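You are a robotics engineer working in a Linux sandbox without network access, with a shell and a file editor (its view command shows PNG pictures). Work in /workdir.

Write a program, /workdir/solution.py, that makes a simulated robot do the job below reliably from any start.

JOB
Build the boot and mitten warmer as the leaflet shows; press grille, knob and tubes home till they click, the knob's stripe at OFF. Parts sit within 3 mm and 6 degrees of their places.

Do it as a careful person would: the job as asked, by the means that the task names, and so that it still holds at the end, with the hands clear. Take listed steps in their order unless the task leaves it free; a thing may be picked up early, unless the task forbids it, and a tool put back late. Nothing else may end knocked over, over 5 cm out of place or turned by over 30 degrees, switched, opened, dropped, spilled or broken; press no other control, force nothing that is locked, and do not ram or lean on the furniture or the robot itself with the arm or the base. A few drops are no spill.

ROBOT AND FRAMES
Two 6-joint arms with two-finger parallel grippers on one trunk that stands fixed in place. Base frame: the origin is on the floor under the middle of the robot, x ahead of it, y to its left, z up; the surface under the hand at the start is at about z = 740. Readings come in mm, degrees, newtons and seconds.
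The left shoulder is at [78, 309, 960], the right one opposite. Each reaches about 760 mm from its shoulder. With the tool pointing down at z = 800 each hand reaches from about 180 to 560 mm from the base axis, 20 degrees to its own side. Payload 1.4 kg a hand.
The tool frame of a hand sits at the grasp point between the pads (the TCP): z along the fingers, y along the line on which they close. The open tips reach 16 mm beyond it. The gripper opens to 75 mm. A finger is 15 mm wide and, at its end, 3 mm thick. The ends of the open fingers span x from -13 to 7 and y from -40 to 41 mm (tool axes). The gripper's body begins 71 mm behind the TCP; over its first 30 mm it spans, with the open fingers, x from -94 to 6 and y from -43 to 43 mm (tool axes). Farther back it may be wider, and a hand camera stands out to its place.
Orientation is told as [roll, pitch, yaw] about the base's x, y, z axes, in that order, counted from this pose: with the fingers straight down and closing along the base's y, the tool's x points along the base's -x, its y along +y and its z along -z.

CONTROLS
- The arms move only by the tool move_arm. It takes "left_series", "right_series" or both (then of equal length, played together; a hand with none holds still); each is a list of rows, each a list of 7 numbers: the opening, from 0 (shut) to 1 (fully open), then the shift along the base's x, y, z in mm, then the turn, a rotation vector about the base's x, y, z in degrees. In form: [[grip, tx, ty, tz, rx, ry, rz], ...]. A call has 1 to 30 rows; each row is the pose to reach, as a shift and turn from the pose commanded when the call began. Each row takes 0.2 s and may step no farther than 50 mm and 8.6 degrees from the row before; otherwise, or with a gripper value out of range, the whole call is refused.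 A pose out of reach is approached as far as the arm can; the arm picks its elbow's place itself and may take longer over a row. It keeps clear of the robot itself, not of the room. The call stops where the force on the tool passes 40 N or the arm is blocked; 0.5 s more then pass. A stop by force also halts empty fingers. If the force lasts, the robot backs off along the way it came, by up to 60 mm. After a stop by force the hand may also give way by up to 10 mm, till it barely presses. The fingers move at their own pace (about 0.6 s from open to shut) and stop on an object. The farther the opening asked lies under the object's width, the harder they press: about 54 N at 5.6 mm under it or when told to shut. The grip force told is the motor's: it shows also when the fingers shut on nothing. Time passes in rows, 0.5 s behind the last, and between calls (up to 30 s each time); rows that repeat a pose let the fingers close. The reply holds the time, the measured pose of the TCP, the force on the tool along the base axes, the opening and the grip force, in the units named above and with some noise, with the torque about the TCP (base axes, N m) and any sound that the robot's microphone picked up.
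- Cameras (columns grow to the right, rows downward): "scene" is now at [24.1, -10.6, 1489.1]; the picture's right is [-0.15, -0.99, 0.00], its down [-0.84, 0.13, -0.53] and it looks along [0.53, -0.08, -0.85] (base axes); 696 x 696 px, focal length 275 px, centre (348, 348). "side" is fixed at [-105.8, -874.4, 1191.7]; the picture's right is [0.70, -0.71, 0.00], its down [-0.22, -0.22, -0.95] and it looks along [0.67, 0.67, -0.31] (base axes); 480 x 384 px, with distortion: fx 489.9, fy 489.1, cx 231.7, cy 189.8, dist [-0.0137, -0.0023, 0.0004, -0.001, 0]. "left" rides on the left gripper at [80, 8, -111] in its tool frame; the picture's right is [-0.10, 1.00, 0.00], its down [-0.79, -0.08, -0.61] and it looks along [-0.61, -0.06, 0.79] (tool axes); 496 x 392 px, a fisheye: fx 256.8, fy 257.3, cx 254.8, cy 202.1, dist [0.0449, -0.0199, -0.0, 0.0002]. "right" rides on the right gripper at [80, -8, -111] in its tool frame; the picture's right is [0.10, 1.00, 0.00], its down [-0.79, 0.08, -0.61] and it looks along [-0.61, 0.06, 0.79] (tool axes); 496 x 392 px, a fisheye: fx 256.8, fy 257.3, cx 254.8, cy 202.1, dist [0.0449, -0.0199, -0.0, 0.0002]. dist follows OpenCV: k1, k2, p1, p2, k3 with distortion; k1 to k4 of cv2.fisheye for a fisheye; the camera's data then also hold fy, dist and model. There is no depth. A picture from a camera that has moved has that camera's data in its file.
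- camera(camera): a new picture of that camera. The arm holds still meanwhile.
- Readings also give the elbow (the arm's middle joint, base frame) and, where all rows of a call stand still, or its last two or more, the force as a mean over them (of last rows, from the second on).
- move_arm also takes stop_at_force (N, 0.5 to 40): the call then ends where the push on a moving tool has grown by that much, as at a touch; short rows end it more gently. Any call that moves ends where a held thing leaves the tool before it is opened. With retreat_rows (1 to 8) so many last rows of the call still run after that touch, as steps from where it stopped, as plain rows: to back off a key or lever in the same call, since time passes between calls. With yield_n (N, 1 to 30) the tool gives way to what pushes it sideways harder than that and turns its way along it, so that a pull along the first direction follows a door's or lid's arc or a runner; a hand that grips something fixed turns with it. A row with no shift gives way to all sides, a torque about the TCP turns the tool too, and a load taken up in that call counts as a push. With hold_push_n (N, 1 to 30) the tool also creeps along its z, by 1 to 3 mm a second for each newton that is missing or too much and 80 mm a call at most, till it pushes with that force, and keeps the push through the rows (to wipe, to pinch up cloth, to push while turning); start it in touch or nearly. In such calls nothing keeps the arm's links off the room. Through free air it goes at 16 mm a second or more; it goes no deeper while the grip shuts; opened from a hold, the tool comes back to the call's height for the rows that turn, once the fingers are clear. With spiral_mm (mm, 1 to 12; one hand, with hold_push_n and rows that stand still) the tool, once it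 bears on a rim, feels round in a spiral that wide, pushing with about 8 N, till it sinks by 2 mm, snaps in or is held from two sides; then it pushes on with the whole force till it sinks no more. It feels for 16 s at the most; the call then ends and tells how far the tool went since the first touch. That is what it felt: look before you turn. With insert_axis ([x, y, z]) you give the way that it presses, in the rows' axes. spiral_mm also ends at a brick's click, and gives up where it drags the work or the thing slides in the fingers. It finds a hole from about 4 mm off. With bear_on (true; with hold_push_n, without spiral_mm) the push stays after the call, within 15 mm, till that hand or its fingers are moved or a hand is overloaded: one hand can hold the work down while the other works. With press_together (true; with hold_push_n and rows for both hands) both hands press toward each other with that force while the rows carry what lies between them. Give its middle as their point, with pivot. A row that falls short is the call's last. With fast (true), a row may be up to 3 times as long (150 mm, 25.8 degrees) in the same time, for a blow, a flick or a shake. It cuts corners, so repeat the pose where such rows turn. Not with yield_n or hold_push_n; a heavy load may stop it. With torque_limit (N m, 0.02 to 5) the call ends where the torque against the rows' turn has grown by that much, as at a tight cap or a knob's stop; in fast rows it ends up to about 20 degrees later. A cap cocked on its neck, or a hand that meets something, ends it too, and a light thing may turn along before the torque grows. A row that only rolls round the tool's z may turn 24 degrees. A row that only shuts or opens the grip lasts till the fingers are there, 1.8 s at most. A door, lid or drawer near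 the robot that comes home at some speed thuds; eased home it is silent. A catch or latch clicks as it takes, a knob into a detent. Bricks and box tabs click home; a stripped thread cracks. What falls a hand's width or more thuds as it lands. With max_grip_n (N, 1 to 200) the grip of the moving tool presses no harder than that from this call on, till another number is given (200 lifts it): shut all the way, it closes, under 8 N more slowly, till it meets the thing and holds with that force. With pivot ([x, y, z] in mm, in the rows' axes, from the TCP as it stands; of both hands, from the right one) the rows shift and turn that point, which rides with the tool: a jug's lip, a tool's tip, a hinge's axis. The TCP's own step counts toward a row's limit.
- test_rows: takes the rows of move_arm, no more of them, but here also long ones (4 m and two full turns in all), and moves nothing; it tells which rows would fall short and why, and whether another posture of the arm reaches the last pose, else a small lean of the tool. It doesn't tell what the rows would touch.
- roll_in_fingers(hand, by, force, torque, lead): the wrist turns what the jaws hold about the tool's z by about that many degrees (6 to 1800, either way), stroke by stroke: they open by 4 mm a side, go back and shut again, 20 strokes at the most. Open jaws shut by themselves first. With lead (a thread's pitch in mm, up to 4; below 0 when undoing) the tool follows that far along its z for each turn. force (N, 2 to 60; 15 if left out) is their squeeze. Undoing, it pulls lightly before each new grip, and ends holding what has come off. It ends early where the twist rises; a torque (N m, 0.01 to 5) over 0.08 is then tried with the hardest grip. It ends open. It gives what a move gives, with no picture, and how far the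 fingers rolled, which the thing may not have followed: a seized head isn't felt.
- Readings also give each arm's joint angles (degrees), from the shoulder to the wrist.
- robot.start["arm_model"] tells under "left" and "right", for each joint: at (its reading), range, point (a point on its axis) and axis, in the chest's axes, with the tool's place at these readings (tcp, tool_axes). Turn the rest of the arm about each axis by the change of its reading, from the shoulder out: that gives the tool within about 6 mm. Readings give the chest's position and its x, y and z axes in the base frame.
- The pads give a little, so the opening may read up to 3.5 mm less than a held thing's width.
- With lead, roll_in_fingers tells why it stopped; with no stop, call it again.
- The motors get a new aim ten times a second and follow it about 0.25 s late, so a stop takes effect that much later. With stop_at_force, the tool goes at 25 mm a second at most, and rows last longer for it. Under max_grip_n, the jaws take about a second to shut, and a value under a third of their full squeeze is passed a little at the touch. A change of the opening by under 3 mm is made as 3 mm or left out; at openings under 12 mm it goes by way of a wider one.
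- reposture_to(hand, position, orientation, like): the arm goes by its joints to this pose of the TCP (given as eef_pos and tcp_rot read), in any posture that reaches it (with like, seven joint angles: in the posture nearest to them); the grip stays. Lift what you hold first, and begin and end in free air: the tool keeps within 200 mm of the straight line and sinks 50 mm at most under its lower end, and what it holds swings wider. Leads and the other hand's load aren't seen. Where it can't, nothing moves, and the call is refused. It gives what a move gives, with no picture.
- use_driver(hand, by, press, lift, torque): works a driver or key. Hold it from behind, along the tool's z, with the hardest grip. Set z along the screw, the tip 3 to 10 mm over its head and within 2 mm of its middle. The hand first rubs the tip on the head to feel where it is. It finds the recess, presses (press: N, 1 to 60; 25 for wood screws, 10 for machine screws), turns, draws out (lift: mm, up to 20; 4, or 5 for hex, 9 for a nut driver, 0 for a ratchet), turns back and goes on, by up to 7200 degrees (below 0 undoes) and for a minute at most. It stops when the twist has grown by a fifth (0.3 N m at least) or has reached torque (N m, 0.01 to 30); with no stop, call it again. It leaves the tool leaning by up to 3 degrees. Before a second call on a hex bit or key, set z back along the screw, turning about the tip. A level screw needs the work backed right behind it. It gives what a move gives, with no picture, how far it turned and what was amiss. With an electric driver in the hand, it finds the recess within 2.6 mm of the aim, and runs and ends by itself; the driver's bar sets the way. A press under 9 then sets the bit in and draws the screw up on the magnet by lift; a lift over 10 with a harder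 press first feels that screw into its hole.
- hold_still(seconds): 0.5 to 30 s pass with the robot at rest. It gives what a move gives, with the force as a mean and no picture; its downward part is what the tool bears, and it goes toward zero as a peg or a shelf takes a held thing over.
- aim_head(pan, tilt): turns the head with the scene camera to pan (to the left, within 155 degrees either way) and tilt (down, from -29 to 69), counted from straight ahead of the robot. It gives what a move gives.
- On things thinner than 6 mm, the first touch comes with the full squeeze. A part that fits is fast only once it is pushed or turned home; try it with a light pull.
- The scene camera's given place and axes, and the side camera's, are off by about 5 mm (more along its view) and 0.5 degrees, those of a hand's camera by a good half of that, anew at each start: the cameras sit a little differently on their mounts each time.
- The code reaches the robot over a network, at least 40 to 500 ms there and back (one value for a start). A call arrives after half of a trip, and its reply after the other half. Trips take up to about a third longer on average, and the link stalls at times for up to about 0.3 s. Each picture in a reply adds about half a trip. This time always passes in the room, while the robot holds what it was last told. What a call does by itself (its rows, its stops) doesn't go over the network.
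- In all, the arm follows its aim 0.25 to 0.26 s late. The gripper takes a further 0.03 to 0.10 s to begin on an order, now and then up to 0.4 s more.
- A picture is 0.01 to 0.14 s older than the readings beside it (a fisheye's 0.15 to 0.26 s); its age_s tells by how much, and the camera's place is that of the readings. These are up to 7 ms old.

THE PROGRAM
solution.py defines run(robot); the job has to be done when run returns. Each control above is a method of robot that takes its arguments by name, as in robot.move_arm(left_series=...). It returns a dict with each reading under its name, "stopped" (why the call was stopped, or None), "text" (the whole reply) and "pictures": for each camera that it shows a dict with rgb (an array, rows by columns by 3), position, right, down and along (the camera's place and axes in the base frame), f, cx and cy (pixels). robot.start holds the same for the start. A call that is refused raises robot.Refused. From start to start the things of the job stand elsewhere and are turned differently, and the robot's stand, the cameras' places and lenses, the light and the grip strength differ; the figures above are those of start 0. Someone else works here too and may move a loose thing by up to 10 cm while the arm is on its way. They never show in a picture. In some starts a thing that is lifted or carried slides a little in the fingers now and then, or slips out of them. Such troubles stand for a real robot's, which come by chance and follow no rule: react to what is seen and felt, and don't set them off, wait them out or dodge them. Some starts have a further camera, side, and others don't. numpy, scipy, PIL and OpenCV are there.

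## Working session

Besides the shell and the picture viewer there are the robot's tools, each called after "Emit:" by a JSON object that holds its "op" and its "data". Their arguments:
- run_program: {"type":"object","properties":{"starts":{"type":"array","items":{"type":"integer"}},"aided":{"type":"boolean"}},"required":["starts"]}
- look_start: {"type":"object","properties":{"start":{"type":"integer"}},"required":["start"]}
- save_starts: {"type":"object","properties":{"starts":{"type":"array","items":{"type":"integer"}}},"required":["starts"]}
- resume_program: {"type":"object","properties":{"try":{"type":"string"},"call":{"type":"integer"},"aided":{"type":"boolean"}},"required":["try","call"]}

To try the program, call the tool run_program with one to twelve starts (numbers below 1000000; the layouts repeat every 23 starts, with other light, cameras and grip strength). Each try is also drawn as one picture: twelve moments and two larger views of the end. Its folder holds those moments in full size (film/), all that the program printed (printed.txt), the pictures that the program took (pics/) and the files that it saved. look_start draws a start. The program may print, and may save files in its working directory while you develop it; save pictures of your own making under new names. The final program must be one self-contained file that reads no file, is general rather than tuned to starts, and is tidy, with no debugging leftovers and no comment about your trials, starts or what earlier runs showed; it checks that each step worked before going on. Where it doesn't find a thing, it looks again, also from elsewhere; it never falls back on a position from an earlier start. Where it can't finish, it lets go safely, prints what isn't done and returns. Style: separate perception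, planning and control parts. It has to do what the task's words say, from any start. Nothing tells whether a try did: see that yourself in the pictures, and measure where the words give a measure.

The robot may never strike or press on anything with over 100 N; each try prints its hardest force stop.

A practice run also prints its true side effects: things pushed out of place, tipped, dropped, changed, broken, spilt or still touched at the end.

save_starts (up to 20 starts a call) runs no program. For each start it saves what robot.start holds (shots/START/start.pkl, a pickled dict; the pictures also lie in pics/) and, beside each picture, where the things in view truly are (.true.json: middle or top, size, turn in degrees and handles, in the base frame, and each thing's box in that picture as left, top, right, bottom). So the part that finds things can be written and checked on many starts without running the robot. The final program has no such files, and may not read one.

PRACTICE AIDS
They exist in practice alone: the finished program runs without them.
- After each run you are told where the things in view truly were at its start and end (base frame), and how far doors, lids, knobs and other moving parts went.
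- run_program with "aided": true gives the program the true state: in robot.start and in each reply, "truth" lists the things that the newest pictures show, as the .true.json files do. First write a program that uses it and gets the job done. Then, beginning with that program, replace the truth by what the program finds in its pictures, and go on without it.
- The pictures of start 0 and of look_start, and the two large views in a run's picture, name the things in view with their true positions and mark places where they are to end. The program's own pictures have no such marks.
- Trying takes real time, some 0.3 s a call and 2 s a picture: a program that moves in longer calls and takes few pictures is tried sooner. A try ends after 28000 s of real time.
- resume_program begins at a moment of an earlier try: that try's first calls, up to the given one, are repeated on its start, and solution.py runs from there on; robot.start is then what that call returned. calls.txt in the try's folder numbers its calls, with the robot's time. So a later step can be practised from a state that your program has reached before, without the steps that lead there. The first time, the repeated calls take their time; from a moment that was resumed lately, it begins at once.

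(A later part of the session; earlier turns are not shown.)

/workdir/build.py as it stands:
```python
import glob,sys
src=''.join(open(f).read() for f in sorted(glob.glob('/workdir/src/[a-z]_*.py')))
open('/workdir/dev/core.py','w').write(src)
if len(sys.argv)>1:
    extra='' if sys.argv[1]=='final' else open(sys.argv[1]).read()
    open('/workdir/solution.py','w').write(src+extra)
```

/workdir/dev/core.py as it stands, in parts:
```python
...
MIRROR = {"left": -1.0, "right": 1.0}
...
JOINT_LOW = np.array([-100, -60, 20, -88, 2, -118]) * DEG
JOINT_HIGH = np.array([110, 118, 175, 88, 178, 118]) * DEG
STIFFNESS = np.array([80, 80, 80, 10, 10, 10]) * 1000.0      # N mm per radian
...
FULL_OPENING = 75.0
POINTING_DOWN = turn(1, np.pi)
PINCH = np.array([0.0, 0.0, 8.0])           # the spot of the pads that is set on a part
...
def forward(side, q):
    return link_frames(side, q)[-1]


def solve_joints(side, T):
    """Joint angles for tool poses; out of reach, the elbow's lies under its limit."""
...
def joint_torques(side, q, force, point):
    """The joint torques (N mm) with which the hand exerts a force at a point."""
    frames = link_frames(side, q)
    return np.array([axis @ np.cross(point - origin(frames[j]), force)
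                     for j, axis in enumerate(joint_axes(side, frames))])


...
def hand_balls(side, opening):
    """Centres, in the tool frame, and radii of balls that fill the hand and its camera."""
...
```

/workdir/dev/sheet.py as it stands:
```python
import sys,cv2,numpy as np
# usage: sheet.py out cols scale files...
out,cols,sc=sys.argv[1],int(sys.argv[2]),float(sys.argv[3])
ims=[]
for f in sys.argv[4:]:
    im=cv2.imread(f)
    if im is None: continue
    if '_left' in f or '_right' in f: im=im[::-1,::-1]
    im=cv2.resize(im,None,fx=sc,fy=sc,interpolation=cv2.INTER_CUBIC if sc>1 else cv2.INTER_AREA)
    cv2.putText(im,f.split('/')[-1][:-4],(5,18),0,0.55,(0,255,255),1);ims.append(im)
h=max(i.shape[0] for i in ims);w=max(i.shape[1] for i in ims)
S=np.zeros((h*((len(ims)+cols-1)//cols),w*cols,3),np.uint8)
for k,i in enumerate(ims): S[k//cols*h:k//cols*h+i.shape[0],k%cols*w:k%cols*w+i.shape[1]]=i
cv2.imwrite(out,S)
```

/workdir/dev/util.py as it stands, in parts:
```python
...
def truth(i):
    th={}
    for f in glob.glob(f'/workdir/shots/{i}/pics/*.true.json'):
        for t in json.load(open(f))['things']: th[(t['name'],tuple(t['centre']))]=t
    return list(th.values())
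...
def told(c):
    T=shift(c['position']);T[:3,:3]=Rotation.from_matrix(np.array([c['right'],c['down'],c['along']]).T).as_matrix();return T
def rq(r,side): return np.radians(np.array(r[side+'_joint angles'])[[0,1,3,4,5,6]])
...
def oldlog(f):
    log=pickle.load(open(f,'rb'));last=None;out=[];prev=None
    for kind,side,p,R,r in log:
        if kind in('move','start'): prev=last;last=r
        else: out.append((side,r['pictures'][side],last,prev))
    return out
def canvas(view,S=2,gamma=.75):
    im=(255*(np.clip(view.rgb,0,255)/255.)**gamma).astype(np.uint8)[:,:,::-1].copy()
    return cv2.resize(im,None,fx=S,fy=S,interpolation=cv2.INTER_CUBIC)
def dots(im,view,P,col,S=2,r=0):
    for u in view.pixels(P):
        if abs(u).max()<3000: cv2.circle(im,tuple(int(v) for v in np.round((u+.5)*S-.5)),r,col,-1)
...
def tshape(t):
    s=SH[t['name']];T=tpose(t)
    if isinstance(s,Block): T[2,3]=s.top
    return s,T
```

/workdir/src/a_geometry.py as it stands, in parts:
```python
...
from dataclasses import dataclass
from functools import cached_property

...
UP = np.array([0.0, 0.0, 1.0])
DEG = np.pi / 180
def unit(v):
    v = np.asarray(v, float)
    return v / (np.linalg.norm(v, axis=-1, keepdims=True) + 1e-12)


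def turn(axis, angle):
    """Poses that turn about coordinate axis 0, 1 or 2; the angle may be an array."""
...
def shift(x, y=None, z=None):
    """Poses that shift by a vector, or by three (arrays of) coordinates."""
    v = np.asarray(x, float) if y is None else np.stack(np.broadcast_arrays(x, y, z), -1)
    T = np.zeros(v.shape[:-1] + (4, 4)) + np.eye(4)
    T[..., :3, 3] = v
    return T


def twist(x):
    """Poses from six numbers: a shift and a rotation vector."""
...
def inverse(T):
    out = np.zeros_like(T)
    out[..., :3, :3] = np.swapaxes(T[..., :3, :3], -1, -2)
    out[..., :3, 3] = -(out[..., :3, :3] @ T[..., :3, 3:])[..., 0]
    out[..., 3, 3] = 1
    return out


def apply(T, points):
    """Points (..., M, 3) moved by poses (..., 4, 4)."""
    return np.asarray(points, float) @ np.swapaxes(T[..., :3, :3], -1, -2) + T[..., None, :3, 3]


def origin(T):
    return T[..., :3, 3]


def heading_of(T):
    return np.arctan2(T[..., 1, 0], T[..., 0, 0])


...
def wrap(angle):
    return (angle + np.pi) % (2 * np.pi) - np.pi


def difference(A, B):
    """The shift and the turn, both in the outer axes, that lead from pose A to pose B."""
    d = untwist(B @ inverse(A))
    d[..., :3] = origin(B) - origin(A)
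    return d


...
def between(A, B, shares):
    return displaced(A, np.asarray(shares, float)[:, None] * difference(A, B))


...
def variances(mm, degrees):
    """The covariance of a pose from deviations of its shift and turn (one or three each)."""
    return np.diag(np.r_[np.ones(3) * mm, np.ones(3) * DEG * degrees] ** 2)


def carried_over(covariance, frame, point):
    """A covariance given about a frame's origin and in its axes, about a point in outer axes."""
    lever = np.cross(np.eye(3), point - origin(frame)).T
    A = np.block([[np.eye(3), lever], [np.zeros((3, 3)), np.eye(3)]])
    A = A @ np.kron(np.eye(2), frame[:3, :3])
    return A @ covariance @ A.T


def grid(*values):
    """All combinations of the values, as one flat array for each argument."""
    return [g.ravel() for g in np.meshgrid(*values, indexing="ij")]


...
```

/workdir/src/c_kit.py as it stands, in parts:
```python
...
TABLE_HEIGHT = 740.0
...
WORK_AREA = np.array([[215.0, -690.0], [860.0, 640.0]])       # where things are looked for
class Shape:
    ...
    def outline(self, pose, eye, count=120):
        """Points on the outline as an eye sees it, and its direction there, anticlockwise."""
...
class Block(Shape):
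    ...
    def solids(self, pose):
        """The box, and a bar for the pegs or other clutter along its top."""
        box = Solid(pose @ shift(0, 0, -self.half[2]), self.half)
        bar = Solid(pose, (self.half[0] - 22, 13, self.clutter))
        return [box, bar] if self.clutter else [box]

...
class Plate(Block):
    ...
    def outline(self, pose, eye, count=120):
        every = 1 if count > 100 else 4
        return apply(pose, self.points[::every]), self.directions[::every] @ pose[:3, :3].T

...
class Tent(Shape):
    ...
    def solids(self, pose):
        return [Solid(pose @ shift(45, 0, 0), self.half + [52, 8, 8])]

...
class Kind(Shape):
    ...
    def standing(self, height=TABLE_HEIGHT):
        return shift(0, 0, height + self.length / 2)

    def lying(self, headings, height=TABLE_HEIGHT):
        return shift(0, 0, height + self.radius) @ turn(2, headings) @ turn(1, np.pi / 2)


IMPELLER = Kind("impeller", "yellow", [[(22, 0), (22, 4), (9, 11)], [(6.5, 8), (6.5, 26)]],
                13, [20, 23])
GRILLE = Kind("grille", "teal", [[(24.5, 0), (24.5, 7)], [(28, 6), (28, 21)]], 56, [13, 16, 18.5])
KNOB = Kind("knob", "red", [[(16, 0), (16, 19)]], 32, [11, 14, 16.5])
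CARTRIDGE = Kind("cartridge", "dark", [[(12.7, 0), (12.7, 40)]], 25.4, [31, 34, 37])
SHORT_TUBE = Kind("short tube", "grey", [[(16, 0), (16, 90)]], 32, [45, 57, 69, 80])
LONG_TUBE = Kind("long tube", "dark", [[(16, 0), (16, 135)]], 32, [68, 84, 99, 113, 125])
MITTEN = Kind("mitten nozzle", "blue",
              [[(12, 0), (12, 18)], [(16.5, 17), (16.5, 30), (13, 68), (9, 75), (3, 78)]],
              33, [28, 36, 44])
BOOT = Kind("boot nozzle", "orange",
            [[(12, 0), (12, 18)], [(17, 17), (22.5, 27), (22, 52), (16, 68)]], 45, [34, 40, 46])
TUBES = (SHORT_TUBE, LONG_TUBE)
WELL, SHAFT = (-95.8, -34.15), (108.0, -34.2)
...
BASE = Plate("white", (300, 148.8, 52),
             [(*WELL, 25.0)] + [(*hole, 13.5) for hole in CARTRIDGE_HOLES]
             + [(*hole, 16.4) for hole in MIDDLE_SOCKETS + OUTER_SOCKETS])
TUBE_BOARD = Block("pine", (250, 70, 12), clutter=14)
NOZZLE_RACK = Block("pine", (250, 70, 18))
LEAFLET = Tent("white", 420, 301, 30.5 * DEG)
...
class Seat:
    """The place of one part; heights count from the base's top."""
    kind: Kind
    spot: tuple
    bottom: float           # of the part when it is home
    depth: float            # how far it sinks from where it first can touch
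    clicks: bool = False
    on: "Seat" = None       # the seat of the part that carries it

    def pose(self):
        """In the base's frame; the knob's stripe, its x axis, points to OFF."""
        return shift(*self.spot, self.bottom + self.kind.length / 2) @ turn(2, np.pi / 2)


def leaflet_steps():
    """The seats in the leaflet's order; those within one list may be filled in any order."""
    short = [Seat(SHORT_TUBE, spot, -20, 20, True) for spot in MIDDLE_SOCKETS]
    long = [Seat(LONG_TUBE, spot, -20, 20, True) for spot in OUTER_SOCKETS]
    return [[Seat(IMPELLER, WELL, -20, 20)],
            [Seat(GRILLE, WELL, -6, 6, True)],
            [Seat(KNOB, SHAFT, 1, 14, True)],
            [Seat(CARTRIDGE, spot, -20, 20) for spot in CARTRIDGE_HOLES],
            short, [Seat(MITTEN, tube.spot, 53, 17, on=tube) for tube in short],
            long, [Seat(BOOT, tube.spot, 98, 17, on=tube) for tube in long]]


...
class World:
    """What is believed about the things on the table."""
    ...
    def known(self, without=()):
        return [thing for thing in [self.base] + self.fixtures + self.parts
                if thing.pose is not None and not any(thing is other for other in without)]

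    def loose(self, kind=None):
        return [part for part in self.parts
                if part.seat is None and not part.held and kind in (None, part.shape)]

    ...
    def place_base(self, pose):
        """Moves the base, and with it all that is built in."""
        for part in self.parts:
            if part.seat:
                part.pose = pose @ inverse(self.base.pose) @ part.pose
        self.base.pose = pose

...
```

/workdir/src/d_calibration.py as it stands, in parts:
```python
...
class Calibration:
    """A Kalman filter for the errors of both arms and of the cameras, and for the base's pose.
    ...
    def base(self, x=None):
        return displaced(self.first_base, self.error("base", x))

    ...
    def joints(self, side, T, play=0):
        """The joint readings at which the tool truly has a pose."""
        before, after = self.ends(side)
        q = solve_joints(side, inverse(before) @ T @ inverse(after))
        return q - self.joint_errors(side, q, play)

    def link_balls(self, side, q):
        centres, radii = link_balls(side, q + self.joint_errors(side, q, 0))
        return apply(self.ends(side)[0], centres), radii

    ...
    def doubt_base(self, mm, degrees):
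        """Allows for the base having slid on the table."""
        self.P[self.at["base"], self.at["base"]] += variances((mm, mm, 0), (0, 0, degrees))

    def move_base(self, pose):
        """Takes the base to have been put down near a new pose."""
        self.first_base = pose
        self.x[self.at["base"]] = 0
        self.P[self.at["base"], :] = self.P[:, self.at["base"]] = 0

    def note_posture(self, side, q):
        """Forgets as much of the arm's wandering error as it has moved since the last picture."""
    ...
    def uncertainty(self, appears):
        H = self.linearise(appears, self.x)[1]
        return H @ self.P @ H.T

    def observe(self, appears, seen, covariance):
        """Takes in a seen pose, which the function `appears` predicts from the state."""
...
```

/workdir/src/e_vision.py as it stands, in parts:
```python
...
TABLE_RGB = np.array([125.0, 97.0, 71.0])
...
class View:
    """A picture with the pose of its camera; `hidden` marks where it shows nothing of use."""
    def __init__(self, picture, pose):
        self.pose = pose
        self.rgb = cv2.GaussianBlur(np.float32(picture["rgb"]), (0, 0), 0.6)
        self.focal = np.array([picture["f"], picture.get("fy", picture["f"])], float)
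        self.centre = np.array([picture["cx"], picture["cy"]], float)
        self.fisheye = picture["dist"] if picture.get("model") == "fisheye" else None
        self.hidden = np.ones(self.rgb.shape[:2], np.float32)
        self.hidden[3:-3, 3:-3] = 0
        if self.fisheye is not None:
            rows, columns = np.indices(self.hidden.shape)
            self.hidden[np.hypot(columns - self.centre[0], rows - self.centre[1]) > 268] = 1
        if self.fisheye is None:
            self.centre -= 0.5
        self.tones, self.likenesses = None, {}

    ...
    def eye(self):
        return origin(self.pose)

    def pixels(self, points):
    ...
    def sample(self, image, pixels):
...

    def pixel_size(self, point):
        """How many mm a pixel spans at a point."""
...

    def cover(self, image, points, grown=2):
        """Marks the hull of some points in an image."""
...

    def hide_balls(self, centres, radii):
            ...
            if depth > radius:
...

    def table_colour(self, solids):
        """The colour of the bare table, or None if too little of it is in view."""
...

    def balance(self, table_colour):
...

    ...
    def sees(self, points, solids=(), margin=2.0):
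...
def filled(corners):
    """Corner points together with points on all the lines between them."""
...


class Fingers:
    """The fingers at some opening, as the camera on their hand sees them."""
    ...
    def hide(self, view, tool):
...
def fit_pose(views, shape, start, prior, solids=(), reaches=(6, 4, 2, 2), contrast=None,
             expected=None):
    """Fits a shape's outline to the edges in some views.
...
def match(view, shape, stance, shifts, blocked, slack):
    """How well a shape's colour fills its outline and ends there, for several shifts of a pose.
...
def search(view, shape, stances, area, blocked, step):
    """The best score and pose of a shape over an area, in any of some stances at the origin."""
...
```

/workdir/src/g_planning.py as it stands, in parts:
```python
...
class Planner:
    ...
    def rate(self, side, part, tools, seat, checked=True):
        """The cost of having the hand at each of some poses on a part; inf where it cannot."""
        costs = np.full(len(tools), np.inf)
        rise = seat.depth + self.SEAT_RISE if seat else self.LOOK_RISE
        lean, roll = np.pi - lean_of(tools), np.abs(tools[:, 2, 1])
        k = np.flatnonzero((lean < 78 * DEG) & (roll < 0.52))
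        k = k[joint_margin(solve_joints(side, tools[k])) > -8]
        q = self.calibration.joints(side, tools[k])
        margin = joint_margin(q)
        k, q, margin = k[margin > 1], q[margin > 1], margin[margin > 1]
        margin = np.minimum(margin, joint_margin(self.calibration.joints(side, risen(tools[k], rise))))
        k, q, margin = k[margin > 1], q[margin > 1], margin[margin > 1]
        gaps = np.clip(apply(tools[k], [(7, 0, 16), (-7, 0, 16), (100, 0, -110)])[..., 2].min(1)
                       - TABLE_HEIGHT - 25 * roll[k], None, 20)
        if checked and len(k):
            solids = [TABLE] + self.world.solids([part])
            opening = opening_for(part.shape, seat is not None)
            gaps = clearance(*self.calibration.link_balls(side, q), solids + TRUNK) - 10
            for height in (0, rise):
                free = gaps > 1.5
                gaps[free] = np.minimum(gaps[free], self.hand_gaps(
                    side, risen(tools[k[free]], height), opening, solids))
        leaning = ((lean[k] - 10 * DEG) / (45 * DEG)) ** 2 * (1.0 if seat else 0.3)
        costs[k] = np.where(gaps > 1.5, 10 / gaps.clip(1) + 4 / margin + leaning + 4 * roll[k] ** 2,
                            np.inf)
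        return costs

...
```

```bash
cd /workdir; python - <<'E'
s=open('src/c_kit.py').read()
s=s.replace('''    on: "Seat" = None       # the seat of the part that carries it
''','''    on: "Seat" = None       # the seat of the part that carries it
    recess: float = 0.0     # how far the fingertips may follow the part into the base
''').replace("Seat(IMPELLER, WELL, -20, 20)","Seat(IMPELLER, WELL, -20, 20, recess=14)")
open('src/c_kit.py','w').write(s)
s=open('src/g_planning.py').read()
s=s.replace("for height in (0, rise):","for height in (seat.recess if seat else 0, rise):")
open('src/g_planning.py','w').write(s)
E
cat > src/f_perception.py <<'E'


# ======================================================================================
# Perception: keeping the world model up to date
# ======================================================================================

BRIGHT_INSIDE = np.ones(3)


def area_around(point, reach):
    return np.array([point[:2] - reach, point[:2] + reach]).clip(*WORK_AREA)


def read_stripe(view, pose):
    """The knob's pose turned so that its x axis runs along the stripe; None if none is seen."""
    angles = np.arange(0, 360, 2) * DEG
    angle, radius = grid(angles, np.arange(5.0, 13.5))
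    points = apply(pose, np.c_[radius * np.cos(angle), radius * np.sin(angle),
                               np.full(len(angle), KNOB.length / 2)])
    colours = view.sample(view.rgb, view.pixels(points))
    paleness = colours[:, 1:].mean(1) * view.sees(points)
    profile = paleness.reshape(len(angles), -1).mean(1)
    usual = np.median(profile)
    if profile.max() < 1.25 * usual + 10:
        return None
    near = np.abs(wrap(angles - angles[profile.argmax()])) < 40 * DEG
    weights = (profile - usual - 0.3 * (profile.max() - usual)).clip(0) * near
    return pose @ turn(2, np.angle(weights @ np.exp(1j * angles)))


class Perception:
    GOOD_MATCH = 0.4

    def __init__(self, robot, arms, world, calibration):
        self.robot, self.arms, self.world, self.calibration = robot, arms, world, calibration
        self.table_colours = {name: [] for name in ("scene", *MIRROR)}
        self.finger_looks = dict.fromkeys(MIRROR, 0)

    # ---- taking pictures ----

    def look(self, name):
        """A new view from a camera, calibrated on the base where that shows in it."""
        picture = self.robot.camera(camera=name)["pictures"][name]
        if name == "scene":
            told = shift(picture["position"])
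            axes = np.array([picture["right"], picture["down"], picture["along"]]).T
            told[:3, :3] = Rotation.from_matrix(axes).as_matrix()
            camera = partial(self.calibration.scene_camera, told)
        else:
            arm = self.arms[name]
            self.calibration.note_posture(name, arm.q)
            camera = partial(self.calibration.hand_camera, name, arm.q, arm.play)
        view = View(picture, camera())
        if name in MIRROR and self.finger_looks[name] < 3:
            self.calibrate_on_fingers(view, camera, self.arms[name])
        self.hide_arms(view, name)
        colours = self.table_colours[name]
        seen = view.table_colour(self.world.solids())
        if seen is not None:
            colours.append(seen)
        view.balance(np.median(colours, 0) if colours else TABLE_RGB)
        view.shows_base = self.calibrate_on_base(view, camera, name)
        return view

    def hide_arms(self, view, name):
        for side, arm in self.arms.items():
            if side == name:
                Fingers(arm.width).hide(view, arm.tool())
            else:
                centres, radii = self.calibration.link_balls(side, arm.q)
                view.hide_balls(centres, radii + 15)
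                centres, radii = hand_balls(side, arm.width)
                view.hide_balls(apply(arm.tool(), centres), radii + 12)

    def calibrate_on_fingers(self, view, camera, arm):
        def appears(x):
            tool = self.calibration.tool(arm.side, arm.q, arm.play, x)
            return view.pose @ inverse(camera(x)) @ tool

        fit = fit_pose([view], Fingers(arm.width), arm.tool(), variances(5, 0.6),
                       reaches=(9, 6, 4, 2, 2), contrast=-BRIGHT_INSIDE)
        if fit.support > 0.6:
            self.calibration.observe(appears, fit.pose, fit.covariance + variances(0.3, 0.2))
            self.finger_looks[arm.side] += 1
            view.pose = camera()

    def calibrate_on_base(self, view, camera, name):
        """Corrects the calibration by how the base appears; tells whether it was seen."""
        def appears(x):
            return view.pose @ inverse(camera(x)) @ self.calibration.base(x)

        def fit_base():
            start = self.world.base.pose
            doubt = self.calibration.uncertainty(appears)
            rough = np.trace(doubt[3:, 3:]) > (1.5 * DEG) ** 2 and name in MIRROR
            if rough:
                start = self.turned_to_fit(view, start, origin(self.arms[name].tool()))
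            return fit_pose([view], BASE, start, 9 * doubt + variances(3, 0.5),
                            self.world.solids([self.world.base]), (7, 5, 3, 2, 2), BRIGHT_INSIDE)

        fit = None
        if self.world.base.pose is not None:
            points = BASE.outline(self.world.base.pose, view.eye)[0]
            steepness = unit(view.eye - origin(self.world.base.pose))[2]
            if view.sees(points, self.world.solids([self.world.base])).mean() < 0.2 or steepness < 0.2:
                return False
            fit = fit_base()
        if fit is None or fit.support < 0.5:
            if not self.find_base(view):
                return False
            fit = fit_base()
            if fit.support < 0.5:
                return False
        self.calibration.observe(appears, fit.pose, fit.covariance + variances(0.1, 0.03))
        self.world.place_base(self.calibration.base())
        view.pose = camera()
        return True

    @staticmethod
    def turned_to_fit(view, pose, pivot):
        """The base's pose, turned about the hand until its outline lies on the white plate."""
        light = cv2.GaussianBlur(view.rgb.min(2), (0, 0), 2)
        for span, step in ((7.5, 1.5), (1.5, 0.5)):
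            angles = np.arange(-span, span + 0.1, step) * DEG
            turns = twist(np.stack(grid(0, 0, 0, angles, angles, angles), -1))
            poses = shift(pivot) @ turns @ shift(-pivot) @ pose
            outwards = 3 * np.cross(BASE.directions, UP)
            inner, outer = (view.pixels(apply(poses, (BASE.points + way)[::3]))
                            for way in (-outwards, outwards))
            free = (1 - view.sample(view.hidden, inner)) * (1 - view.sample(view.hidden, outer))
            steps = np.clip(view.sample(light, inner) - view.sample(light, outer), -40, 40)
            pose = poses[(steps * free).sum(1).argmax()]
        return pose

    def find_base(self, view):
        last = self.world.base.pose
        area = WORK_AREA if last is None else area_around(origin(last), 130)
        score, pose = search(view, BASE, BASE.stances(), area, view.hidden, 8)
        if score < self.GOOD_MATCH:
            return False
        fit = fit_pose([view], BASE, pose, variances((10, 10, 0), (0, 0, 5)),
                       reaches=(8, 5, 3, 2, 2), contrast=BRIGHT_INSIDE)
        if fit.support < 0.45:
            return False
        self.calibration.move_base(shift(*origin(fit.pose)[:2], BASE.top)
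                                   @ turn(2, heading_of(fit.pose)))
        if last is not None:
            self.calibration.doubt_base(15, 3)
        self.world.place_base(self.calibration.base())
        return True

    # ---- loose things ----

    def claimed(self, view, thing):
        """An image that marks what is hidden or is known to show something else."""
        blocked = view.hidden.copy()
        for other in self.world.known([thing]):
            if other.shape not in (TUBE_BOARD, NOZZLE_RACK) or isinstance(thing.shape, Block):
                for hull in other.shape.hulls:
                    view.cover(blocked, apply(other.pose, hull if len(hull) > 8 else filled(hull)), 1)
        return blocked

    def refit(self, views, thing, pose, loose=1.0):
        """Fits a thing's outline, given the ways in which it can lie."""
        shape = thing.shape
        if shape is LEAFLET:
            prior = variances((15, 15, 1), (0, 1, 4))
        elif isinstance(shape, Block):
            prior = variances((6, 6, 0.5), (0, 0, 4))
        elif np.abs(pose[2, 2]) > 0.9:
            prior = variances((6, 6, 1.5 * loose), (0.3, 0.3, 0))
        else:
            prior = variances((6, 6, 4 * loose), (4 * loose, 4 * loose, 6))
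            along = np.r_[0, 0, 0, pose[:3, 2]]
            kept = np.eye(6) - np.outer(along, along)
            prior = kept @ prior @ kept
        others = self.world.solids([thing])
        size = views[0].pixel_size(origin(pose))
        reaches = (3, 2, 2) if size > 1.8 else (7, 5, 3, 2, 2)
        return fit_pose(views, shape, pose, prior, others, reaches)

    def is_there(self, view, thing):
        """Whether a thing still is where it is believed to be; None if the view cannot tell."""
        shifts = np.stack(grid(np.arange(-8, 9, 2.0), np.arange(-8, 9, 2.0), 0), -1)
        if view.sees(origin(thing.pose)[None] + thing.shape.seeds).mean() < 0.5:
            return None
        scores, shown = match(view, thing.shape, thing.pose, shifts, self.claimed(view, thing), 1)
        if shown[len(shown) // 2] < 0.6:
            return True if scores.max() > self.GOOD_MATCH else None
        return scores.max() > 0.25

    def find(self, view, thing, area):
        """Searches an area for a thing, standing or lying; tells whether it was found."""
        shape = thing.shape
        blocked = self.claimed(view, thing)
        if not isinstance(shape, Kind):
            area = area + [[0, 0], [200, 0]] if shape is LEAFLET else area
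            score, pose = search(view, shape, shape.stances(), area, blocked, 8)
        elif shape in TUBES:
            stances = shape.lying(np.arange(0, 180, 7.5) * DEG, TABLE_HEIGHT + 4)
            score, pose = search(view, shape, stances, area, blocked, 4)
        else:
            score, pose = search(view, shape, shape.standing()[None], area, blocked, 2.5)
        if score < (0.25 if isinstance(shape, Block) else self.GOOD_MATCH):
            return False
        thing.pose = self.refit([view], thing, pose, 0.3).pose
        if shape is KNOB:
            turned = read_stripe(view, thing.pose)
            thing.pose = thing.pose if turned is None else turned
        return True

    def take_stock(self, view, within=np.inf):
        """Checks the loose things that a view shows, and searches it for those that are gone."""
        order = (LEAFLET, IMPELLER, KNOB, MITTEN, BOOT, GRILLE, SHORT_TUBE, LONG_TUBE, CARTRIDGE,
                 NOZZLE_RACK, TUBE_BOARD)
        things = sorted(self.world.fixtures + self.world.loose(), key=lambda t: order.index(t.shape))
        areas = {}
        for thing in things:
            if thing.pose is None:
                if within == np.inf:
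                    areas[thing] = WORK_AREA
            elif np.linalg.norm(origin(thing.pose) - view.eye) < within:
                if self.is_there(view, thing) is False:
                    areas[thing] = area_around(origin(thing.pose), 130)
                    thing.pose = None
        for thing, area in areas.items():
            self.find(view, thing, area)

    def measure(self, views, part):
        """Measures a loose part's pose from close by; tells whether that worked."""
        fit = self.refit(views, part, part.pose)
        if fit.support < 0.45 or fit.visible < 0.3:
            return False
        part.pose = fit.pose
        if part.shape is KNOB:
            part.pose = read_stripe(views[-1], fit.pose)
            if part.pose is None:
                part.pose = fit.pose
                return False
        return True

    # ---- parts in the hand and on the base ----

    def measure_held(self, view, part, tool, grasp):
        """The tool's pose in the frame of the part that it holds; None if the part is not seen."""
        pose = tool @ inverse(grasp)
        prior = carried_over(variances((3, 0.6, 3), (0.7, 4, 0.7)), tool @ shift(PINCH), origin(pose))
        fit = fit_pose([view], part.shape, pose, prior, reaches=(9, 6, 4, 2, 2))
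        if fit.support < 0.5:
            return None
        pose = read_stripe(view, fit.pose) if part.shape is KNOB else fit.pose
        return inverse(fit.pose if pose is None else pose) @ tool

    def measure_seated(self, view, part):
        """Fits a built-in part that may lean a little or stand too high."""
        foot = part.pose @ shift(0, 0, -part.shape.length / 2)
        prior = carried_over(variances((0.5, 0.5, 2), (1, 1, 0)), foot, origin(part.pose))
        return fit_pose([view], part.shape, part.pose, prior, self.world.solids([part]), (6, 4, 2, 2))
E
cat > src/h_control.py <<'E'


# ======================================================================================
# Control of one arm
# ======================================================================================

class Blocked(Exception):
    """An arm could not make a move."""


class Arm:
    """Moves one hand.  Poses are true ones, except for `command`, which is as the motors see it."""

    ROWS_A_CALL = 30

    def __init__(self, robot, side, calibration):
        self.robot, self.side, self.calibration = robot, side, calibration
        self.q, self.play = None, np.zeros(6)
        self.read(robot.start)
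        self.command = self.q.copy()
        self.opening = self.width
        self.heard = []

    def read(self, reply):
        pose = shift(reply[self.side + "_eef_pos"])
        pose[:3, :3] = Rotation.from_euler("xyz", reply[self.side + "_tcp_rot"], True).as_matrix()
        q = solve_joints(self.side, pose @ POINTING_DOWN)
        if self.q is not None:
            self.play = np.clip(self.play + (q - self.q) / (0.15 * DEG), -1, 1)
        self.q, self.width = q, reply[self.side + "_width"]
        self.force = np.array(reply[self.side + "_force"])

    def tool(self):
        return self.calibration.tool(self.side, self.q, self.play)

    def joints_for(self, pose):
        return self.calibration.joints(self.side, pose, self.play)

    def send(self, postures, opening=None, **options):
        """Commands some postures, one a row, with an opening for all or one for each."""
        postures = np.clip(postures, JOINT_LOW - [0, 0, 0.05, 0, 0, 0], JOINT_HIGH)
        openings = np.broadcast_to(self.opening if opening is None else opening, len(postures))
        rows = []
        last = self.command
        for q, width in zip(postures, openings):
            step = difference(forward(self.side, last), forward(self.side, q))
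            count = int(max(np.linalg.norm(step[:3]) / 47, np.linalg.norm(step[3:]) / (8.2 * DEG))) + 1
            rows += [(part, width) for part in np.linspace(last, q, count + 1)[1:]]
            last = q
        for k in range(0, len(rows), self.ROWS_A_CALL):
            q, width = (np.array(column) for column in zip(*rows[k:k + self.ROWS_A_CALL]))
            steps = difference(forward(self.side, self.command), forward(self.side, q))
            series = np.c_[np.clip(width / FULL_OPENING, 0, 1), steps[:, :3], steps[:, 3:] / DEG]
            reply = self.robot.move_arm(**{self.side + "_series": series.tolist()}, **options)
            self.command, self.opening = q[-1], width[-1]
            self.read(reply)
            self.heard += [word for word in ("click", "thud") if word in reply["text"]]
            if reply["stopped"]:
                self.command = self.q.copy()
                raise Blocked(reply["stopped"])

    def follow(self, postures, gaps, opening=None):
        """Goes along a planned way, the slower the nearer it comes to things."""
        tools = forward(self.side, postures)
        steps = difference(tools[:-1], tools[1:])
        far = np.linalg.norm(steps[:, :3], axis=1)
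        turned = np.linalg.norm(steps[:, 3:], axis=1)
        pace = np.clip(0.9 * np.minimum(gaps[:-1], gaps[1:]), 12, 45)
        time = np.r_[0, np.cumsum(np.maximum(far / pace, turned / (pace / 45 * 8 * DEG)) + 1e-6)]
        moments = np.linspace(0, time[-1], int(time[-1]) + 2)[1:]
        self.send(np.stack([np.interp(moments, time, joint) for joint in postures.T], -1), opening)

    def line(self, pose, pace, start=None):
        """Postures that lead straight to a pose, `pace` mm a row."""
        start = self.tool() if start is None else start
        step = difference(start, pose)
        count = int(max(np.linalg.norm(step[:3]), 200 * np.linalg.norm(step[3:])) / pace) + 1
        return self.joints_for(between(start, pose, np.arange(1, count + 1) / count))

    def glide(self, pose, pace=10.0, opening=None):
        """Goes straight to a pose, keeping the lead that the command has over the joints."""
        self.send(self.line(pose, pace) + self.lead(), opening)

    def lead(self):
        return np.clip(self.command - self.q, -0.8 * DEG, 0.8 * DEG)

    def settle(self, pose, tolerance, point=PINCH, tries=4):
        """Corrects for the joints' friction until a point of the tool is near its place."""
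        def miss():
            return np.linalg.norm(apply(pose, [point]) - apply(self.tool(), [point]))

        for _ in range(tries):
            if miss() < tolerance:
                break
            self.send([self.command + 0.8 * (self.joints_for(pose) - self.q)])
        return miss()

    def set_opening(self, opening):
        self.send([self.command], opening)

    def pushing(self, force, point):
        """By how much the command must lead the joints for the hand to exert a force at a point."""
        return joint_torques(self.side, self.q, np.asarray(force, float), point) / STIFFNESS
E
sed -i 's/from functools import cached_property/from functools import cached_property, partial/' src/a_geometry.py
sed -i 's/        self.tones, self.likenesses = None, {}/        self.tones, self.likenesses = None, {}\n        self.shows_base = False/' src/e_vision.py
python build.py
cat > /tmp/s.py <<'E'
import sys; sys.path.insert(0,'/workdir/dev')
from util import *
class Rob:
    def __init__(s,st): s.start=st
    def camera(s,camera): return {'pictures':s.start['pictures']}
ims=[]
for i in map(int,sys.argv[1:]):
    r=Rob(start(i));cal=Calibration();w=World(leaflet_steps());arms={s:Arm(r,s,cal) for s in MIRROR};pe=Perception(r,arms,w,cal)
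    t=time.time();v=pe.look('scene');pe.take_stock(v);t=time.time()-t
    th=[tshape(x) for x in truth(i)];off=origin(w.base.pose)-[origin(T) for s,T in th if s is BASE][0];line=[]
    for x in w.parts+w.fixtures[1:]:
        nm=getattr(x.shape,'name','block')[:4]
        c=[T for s,T in th if s is x.shape or (isinstance(s,Block) and isinstance(x.shape,Block))]
        if x.pose is None: line.append(nm+':-');continue
        if not c: line.append(nm+':?');continue
        T=min(c,key=lambda T:np.linalg.norm(origin(T)-origin(x.pose)));d=origin(x.pose)-off-origin(T);e=np.linalg.norm(d[:2])
        ex=''
        if x.shape is KNOB: ex=f'/{wrap(heading_of(x.pose)-heading_of(T))/DEG:.0f}'
        if x.shape in TUBES: ex=f'/{np.degrees(np.arccos(min(1,abs(T[:3,2]@x.pose[:3,2])))):.0f}'
        line.append(f"{nm}:{e:.0f}{ex}"+('!!!' if e>12 else ''))
    print(i,f'{t:.0f}s',w.fixtures[0].pose is not None,' '.join(line),flush=True)
    im=canvas(v,2)
    for x in w.known(): dots(im,v,x.shape.outline(x.pose,v.eye)[0],(0,255,0) if x.shape is not NOZZLE_RACK else (255,0,255))
    im[cv2.Canny(cv2.resize((v.hidden*255).astype(np.uint8),None,fx=2,fy=2),50,100)>0]=(0,0,255)
    u=(v.pixels(np.array([560,0,740.]))*2).astype(int);cv2.imwrite(f'view/s{i}.png',im[max(u[1]-300,0):u[1]+240,max(u[0]-500,0):u[0]+500])
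E
(python /tmp/s.py `seq 0 11` > /tmp/p1.txt &  python /tmp/s.py `seq 12 22` > /tmp/p2.txt; wait); cat /tmp/p1.txt /tmp/p2.txt
```

```text
0 5s True impe:3 gril:1 knob:1/48 cart:8 cart:5 shor:3/5 shor:3/10 mitt:3 mitt:- long:1/1 long:12/8 boot:- boot:- bloc:7 bloc:-
1 4s True impe:8 gril:9 knob:11/95 cart:13!!! cart:8 shor:- shor:- mitt:9 mitt:- long:7/2 long:32/0!!! boot:10 boot:9 bloc:40!!! bloc:12
2 5s True impe:4 gril:4 knob:1/84 cart:2 cart:1 shor:8/3 shor:724/9!!! mitt:3 mitt:3 long:1095/30!!! long:34/11!!! boot:2 boot:3 bloc:2 bloc:-
3 5s True impe:2 gril:5 knob:9/95 cart:3 cart:6 shor:3/2 shor:3/2 mitt:4 mitt:13!!! long:10/1 long:1/1 boot:3 boot:- bloc:1 bloc:9
4 6s True impe:3 gril:2 knob:5/94 cart:4 cart:4 shor:2/11 shor:2/1 mitt:4 mitt:3 long:7/0 long:5/1 boot:2 boot:2 bloc:4 bloc:6
5 3s True impe:- gril:6 knob:1/85 cart:187!!! cart:- shor:6/2 shor:211/74!!! mitt:1 mitt:1 long:311/87!!! long:- boot:- boot:- bloc:- bloc:-
6 4s True impe:3 gril:4 knob:1/85 cart:1 cart:1060!!! shor:7/2 shor:6/1 mitt:1 mitt:3 long:6/1 long:3/7 boot:- boot:- bloc:11 bloc:-
7 5s True impe:3 gril:3 knob:- cart:5 cart:2 shor:5/0 shor:12/1 mitt:2 mitt:- long:6/1 long:7/6 boot:3 boot:1 bloc:7 bloc:-
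8 6s True impe:2 gril:1 knob:1/95 cart:4 cart:2 shor:4/2 shor:4/1 mitt:2 mitt:2 long:10/1 long:4/8 boot:2 boot:4 bloc:7 bloc:8
9 6s True impe:3 gril:3 knob:- cart:1 cart:476!!! shor:3/3 shor:4/12 mitt:3 mitt:- long:5/0 long:17/1!!! boot:3 boot:2 bloc:5 bloc:-
10 5s True impe:2 gril:- knob:4/91 cart:4 cart:3 shor:12/10 shor:250/38!!! mitt:3 mitt:3 long:3/0 long:- boot:4 boot:3 bloc:2 bloc:-
11 5s True impe:5 gril:6 knob:1/89 cart:1 cart:3 shor:7/4 shor:8/1 mitt:1 mitt:2 long:11/2 long:11/1 boot:1 boot:3 bloc:3 bloc:340!!!
12 4s True impe:2 gril:3 knob:3/105 cart:2 cart:2 shor:3/0 shor:5/1 mitt:1 mitt:3 long:7/2 long:2/7 boot:3 boot:- bloc:6 bloc:-
13 4s True impe:15!!! gril:8 knob:9/93 cart:2 cart:7 shor:9/4 shor:13/1!!! mitt:6 mitt:- long:1/1 long:16/1!!! boot:11 boot:- bloc:18!!! bloc:35!!!
14 6s True impe:1 gril:- knob:2/91 cart:2 cart:2 shor:262/35!!! shor:7/5 mitt:3 mitt:2 long:408/16!!! long:- boot:3 boot:3 bloc:11 bloc:227!!!
15 5s True impe:3 gril:2 knob:2/89 cart:3 cart:2 shor:5/0 shor:8/1 mitt:1 mitt:2 long:24/10!!! long:8/1 boot:2 boot:3 bloc:3 bloc:5
16 5s True impe:3 gril:6 knob:2/91 cart:2 cart:0 shor:1/46 shor:6/3 mitt:2 mitt:0 long:3/6 long:9/2 boot:1 boot:1 bloc:1 bloc:334!!!
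17 6s True impe:2 gril:2 knob:4/88 cart:347!!! cart:3 shor:2/12 shor:6/0 mitt:3 mitt:4 long:5/1 long:1154/58!!! boot:4 boot:3 bloc:2 bloc:85!!!
18 5s True impe:3 gril:2 knob:3/93 cart:1 cart:2 shor:297/18!!! shor:299/23!!! mitt:3 mitt:3 long:5/2 long:3/6 boot:2 boot:2 bloc:11 bloc:-
19 2s True impe:- gril:- knob:2/90 cart:2 cart:- shor:10/1 shor:267/28!!! mitt:3 mitt:- long:- long:- boot:2 boot:- bloc:7 bloc:-
20 5s True impe:0 gril:2 knob:3/85 cart:4 cart:2 shor:1074/50!!! shor:771/70!!! mitt:3 mitt:2 long:1133/64!!! long:- boot:2 boot:3 bloc:2 bloc:-
21 5s True impe:1 gril:2 knob:8/96 cart:4 cart:4 shor:3/8 shor:2/11 mitt:6 mitt:4 long:4/2 long:0/1 boot:6 boot:6 bloc:4 bloc:5
22 4s True impe:3 gril:6 knob:- cart:3 cart:- shor:1/13 shor:4/0 mitt:1 mitt:3 long:3/7 long:25/1!!! boot:- boot:- bloc:5 bloc:-
```

```bash
cd /workdir; python dev/sheet.py view/a.png 2 1 view/s{17,20,14,18,16,15}.png
```

```text
(no output)
```

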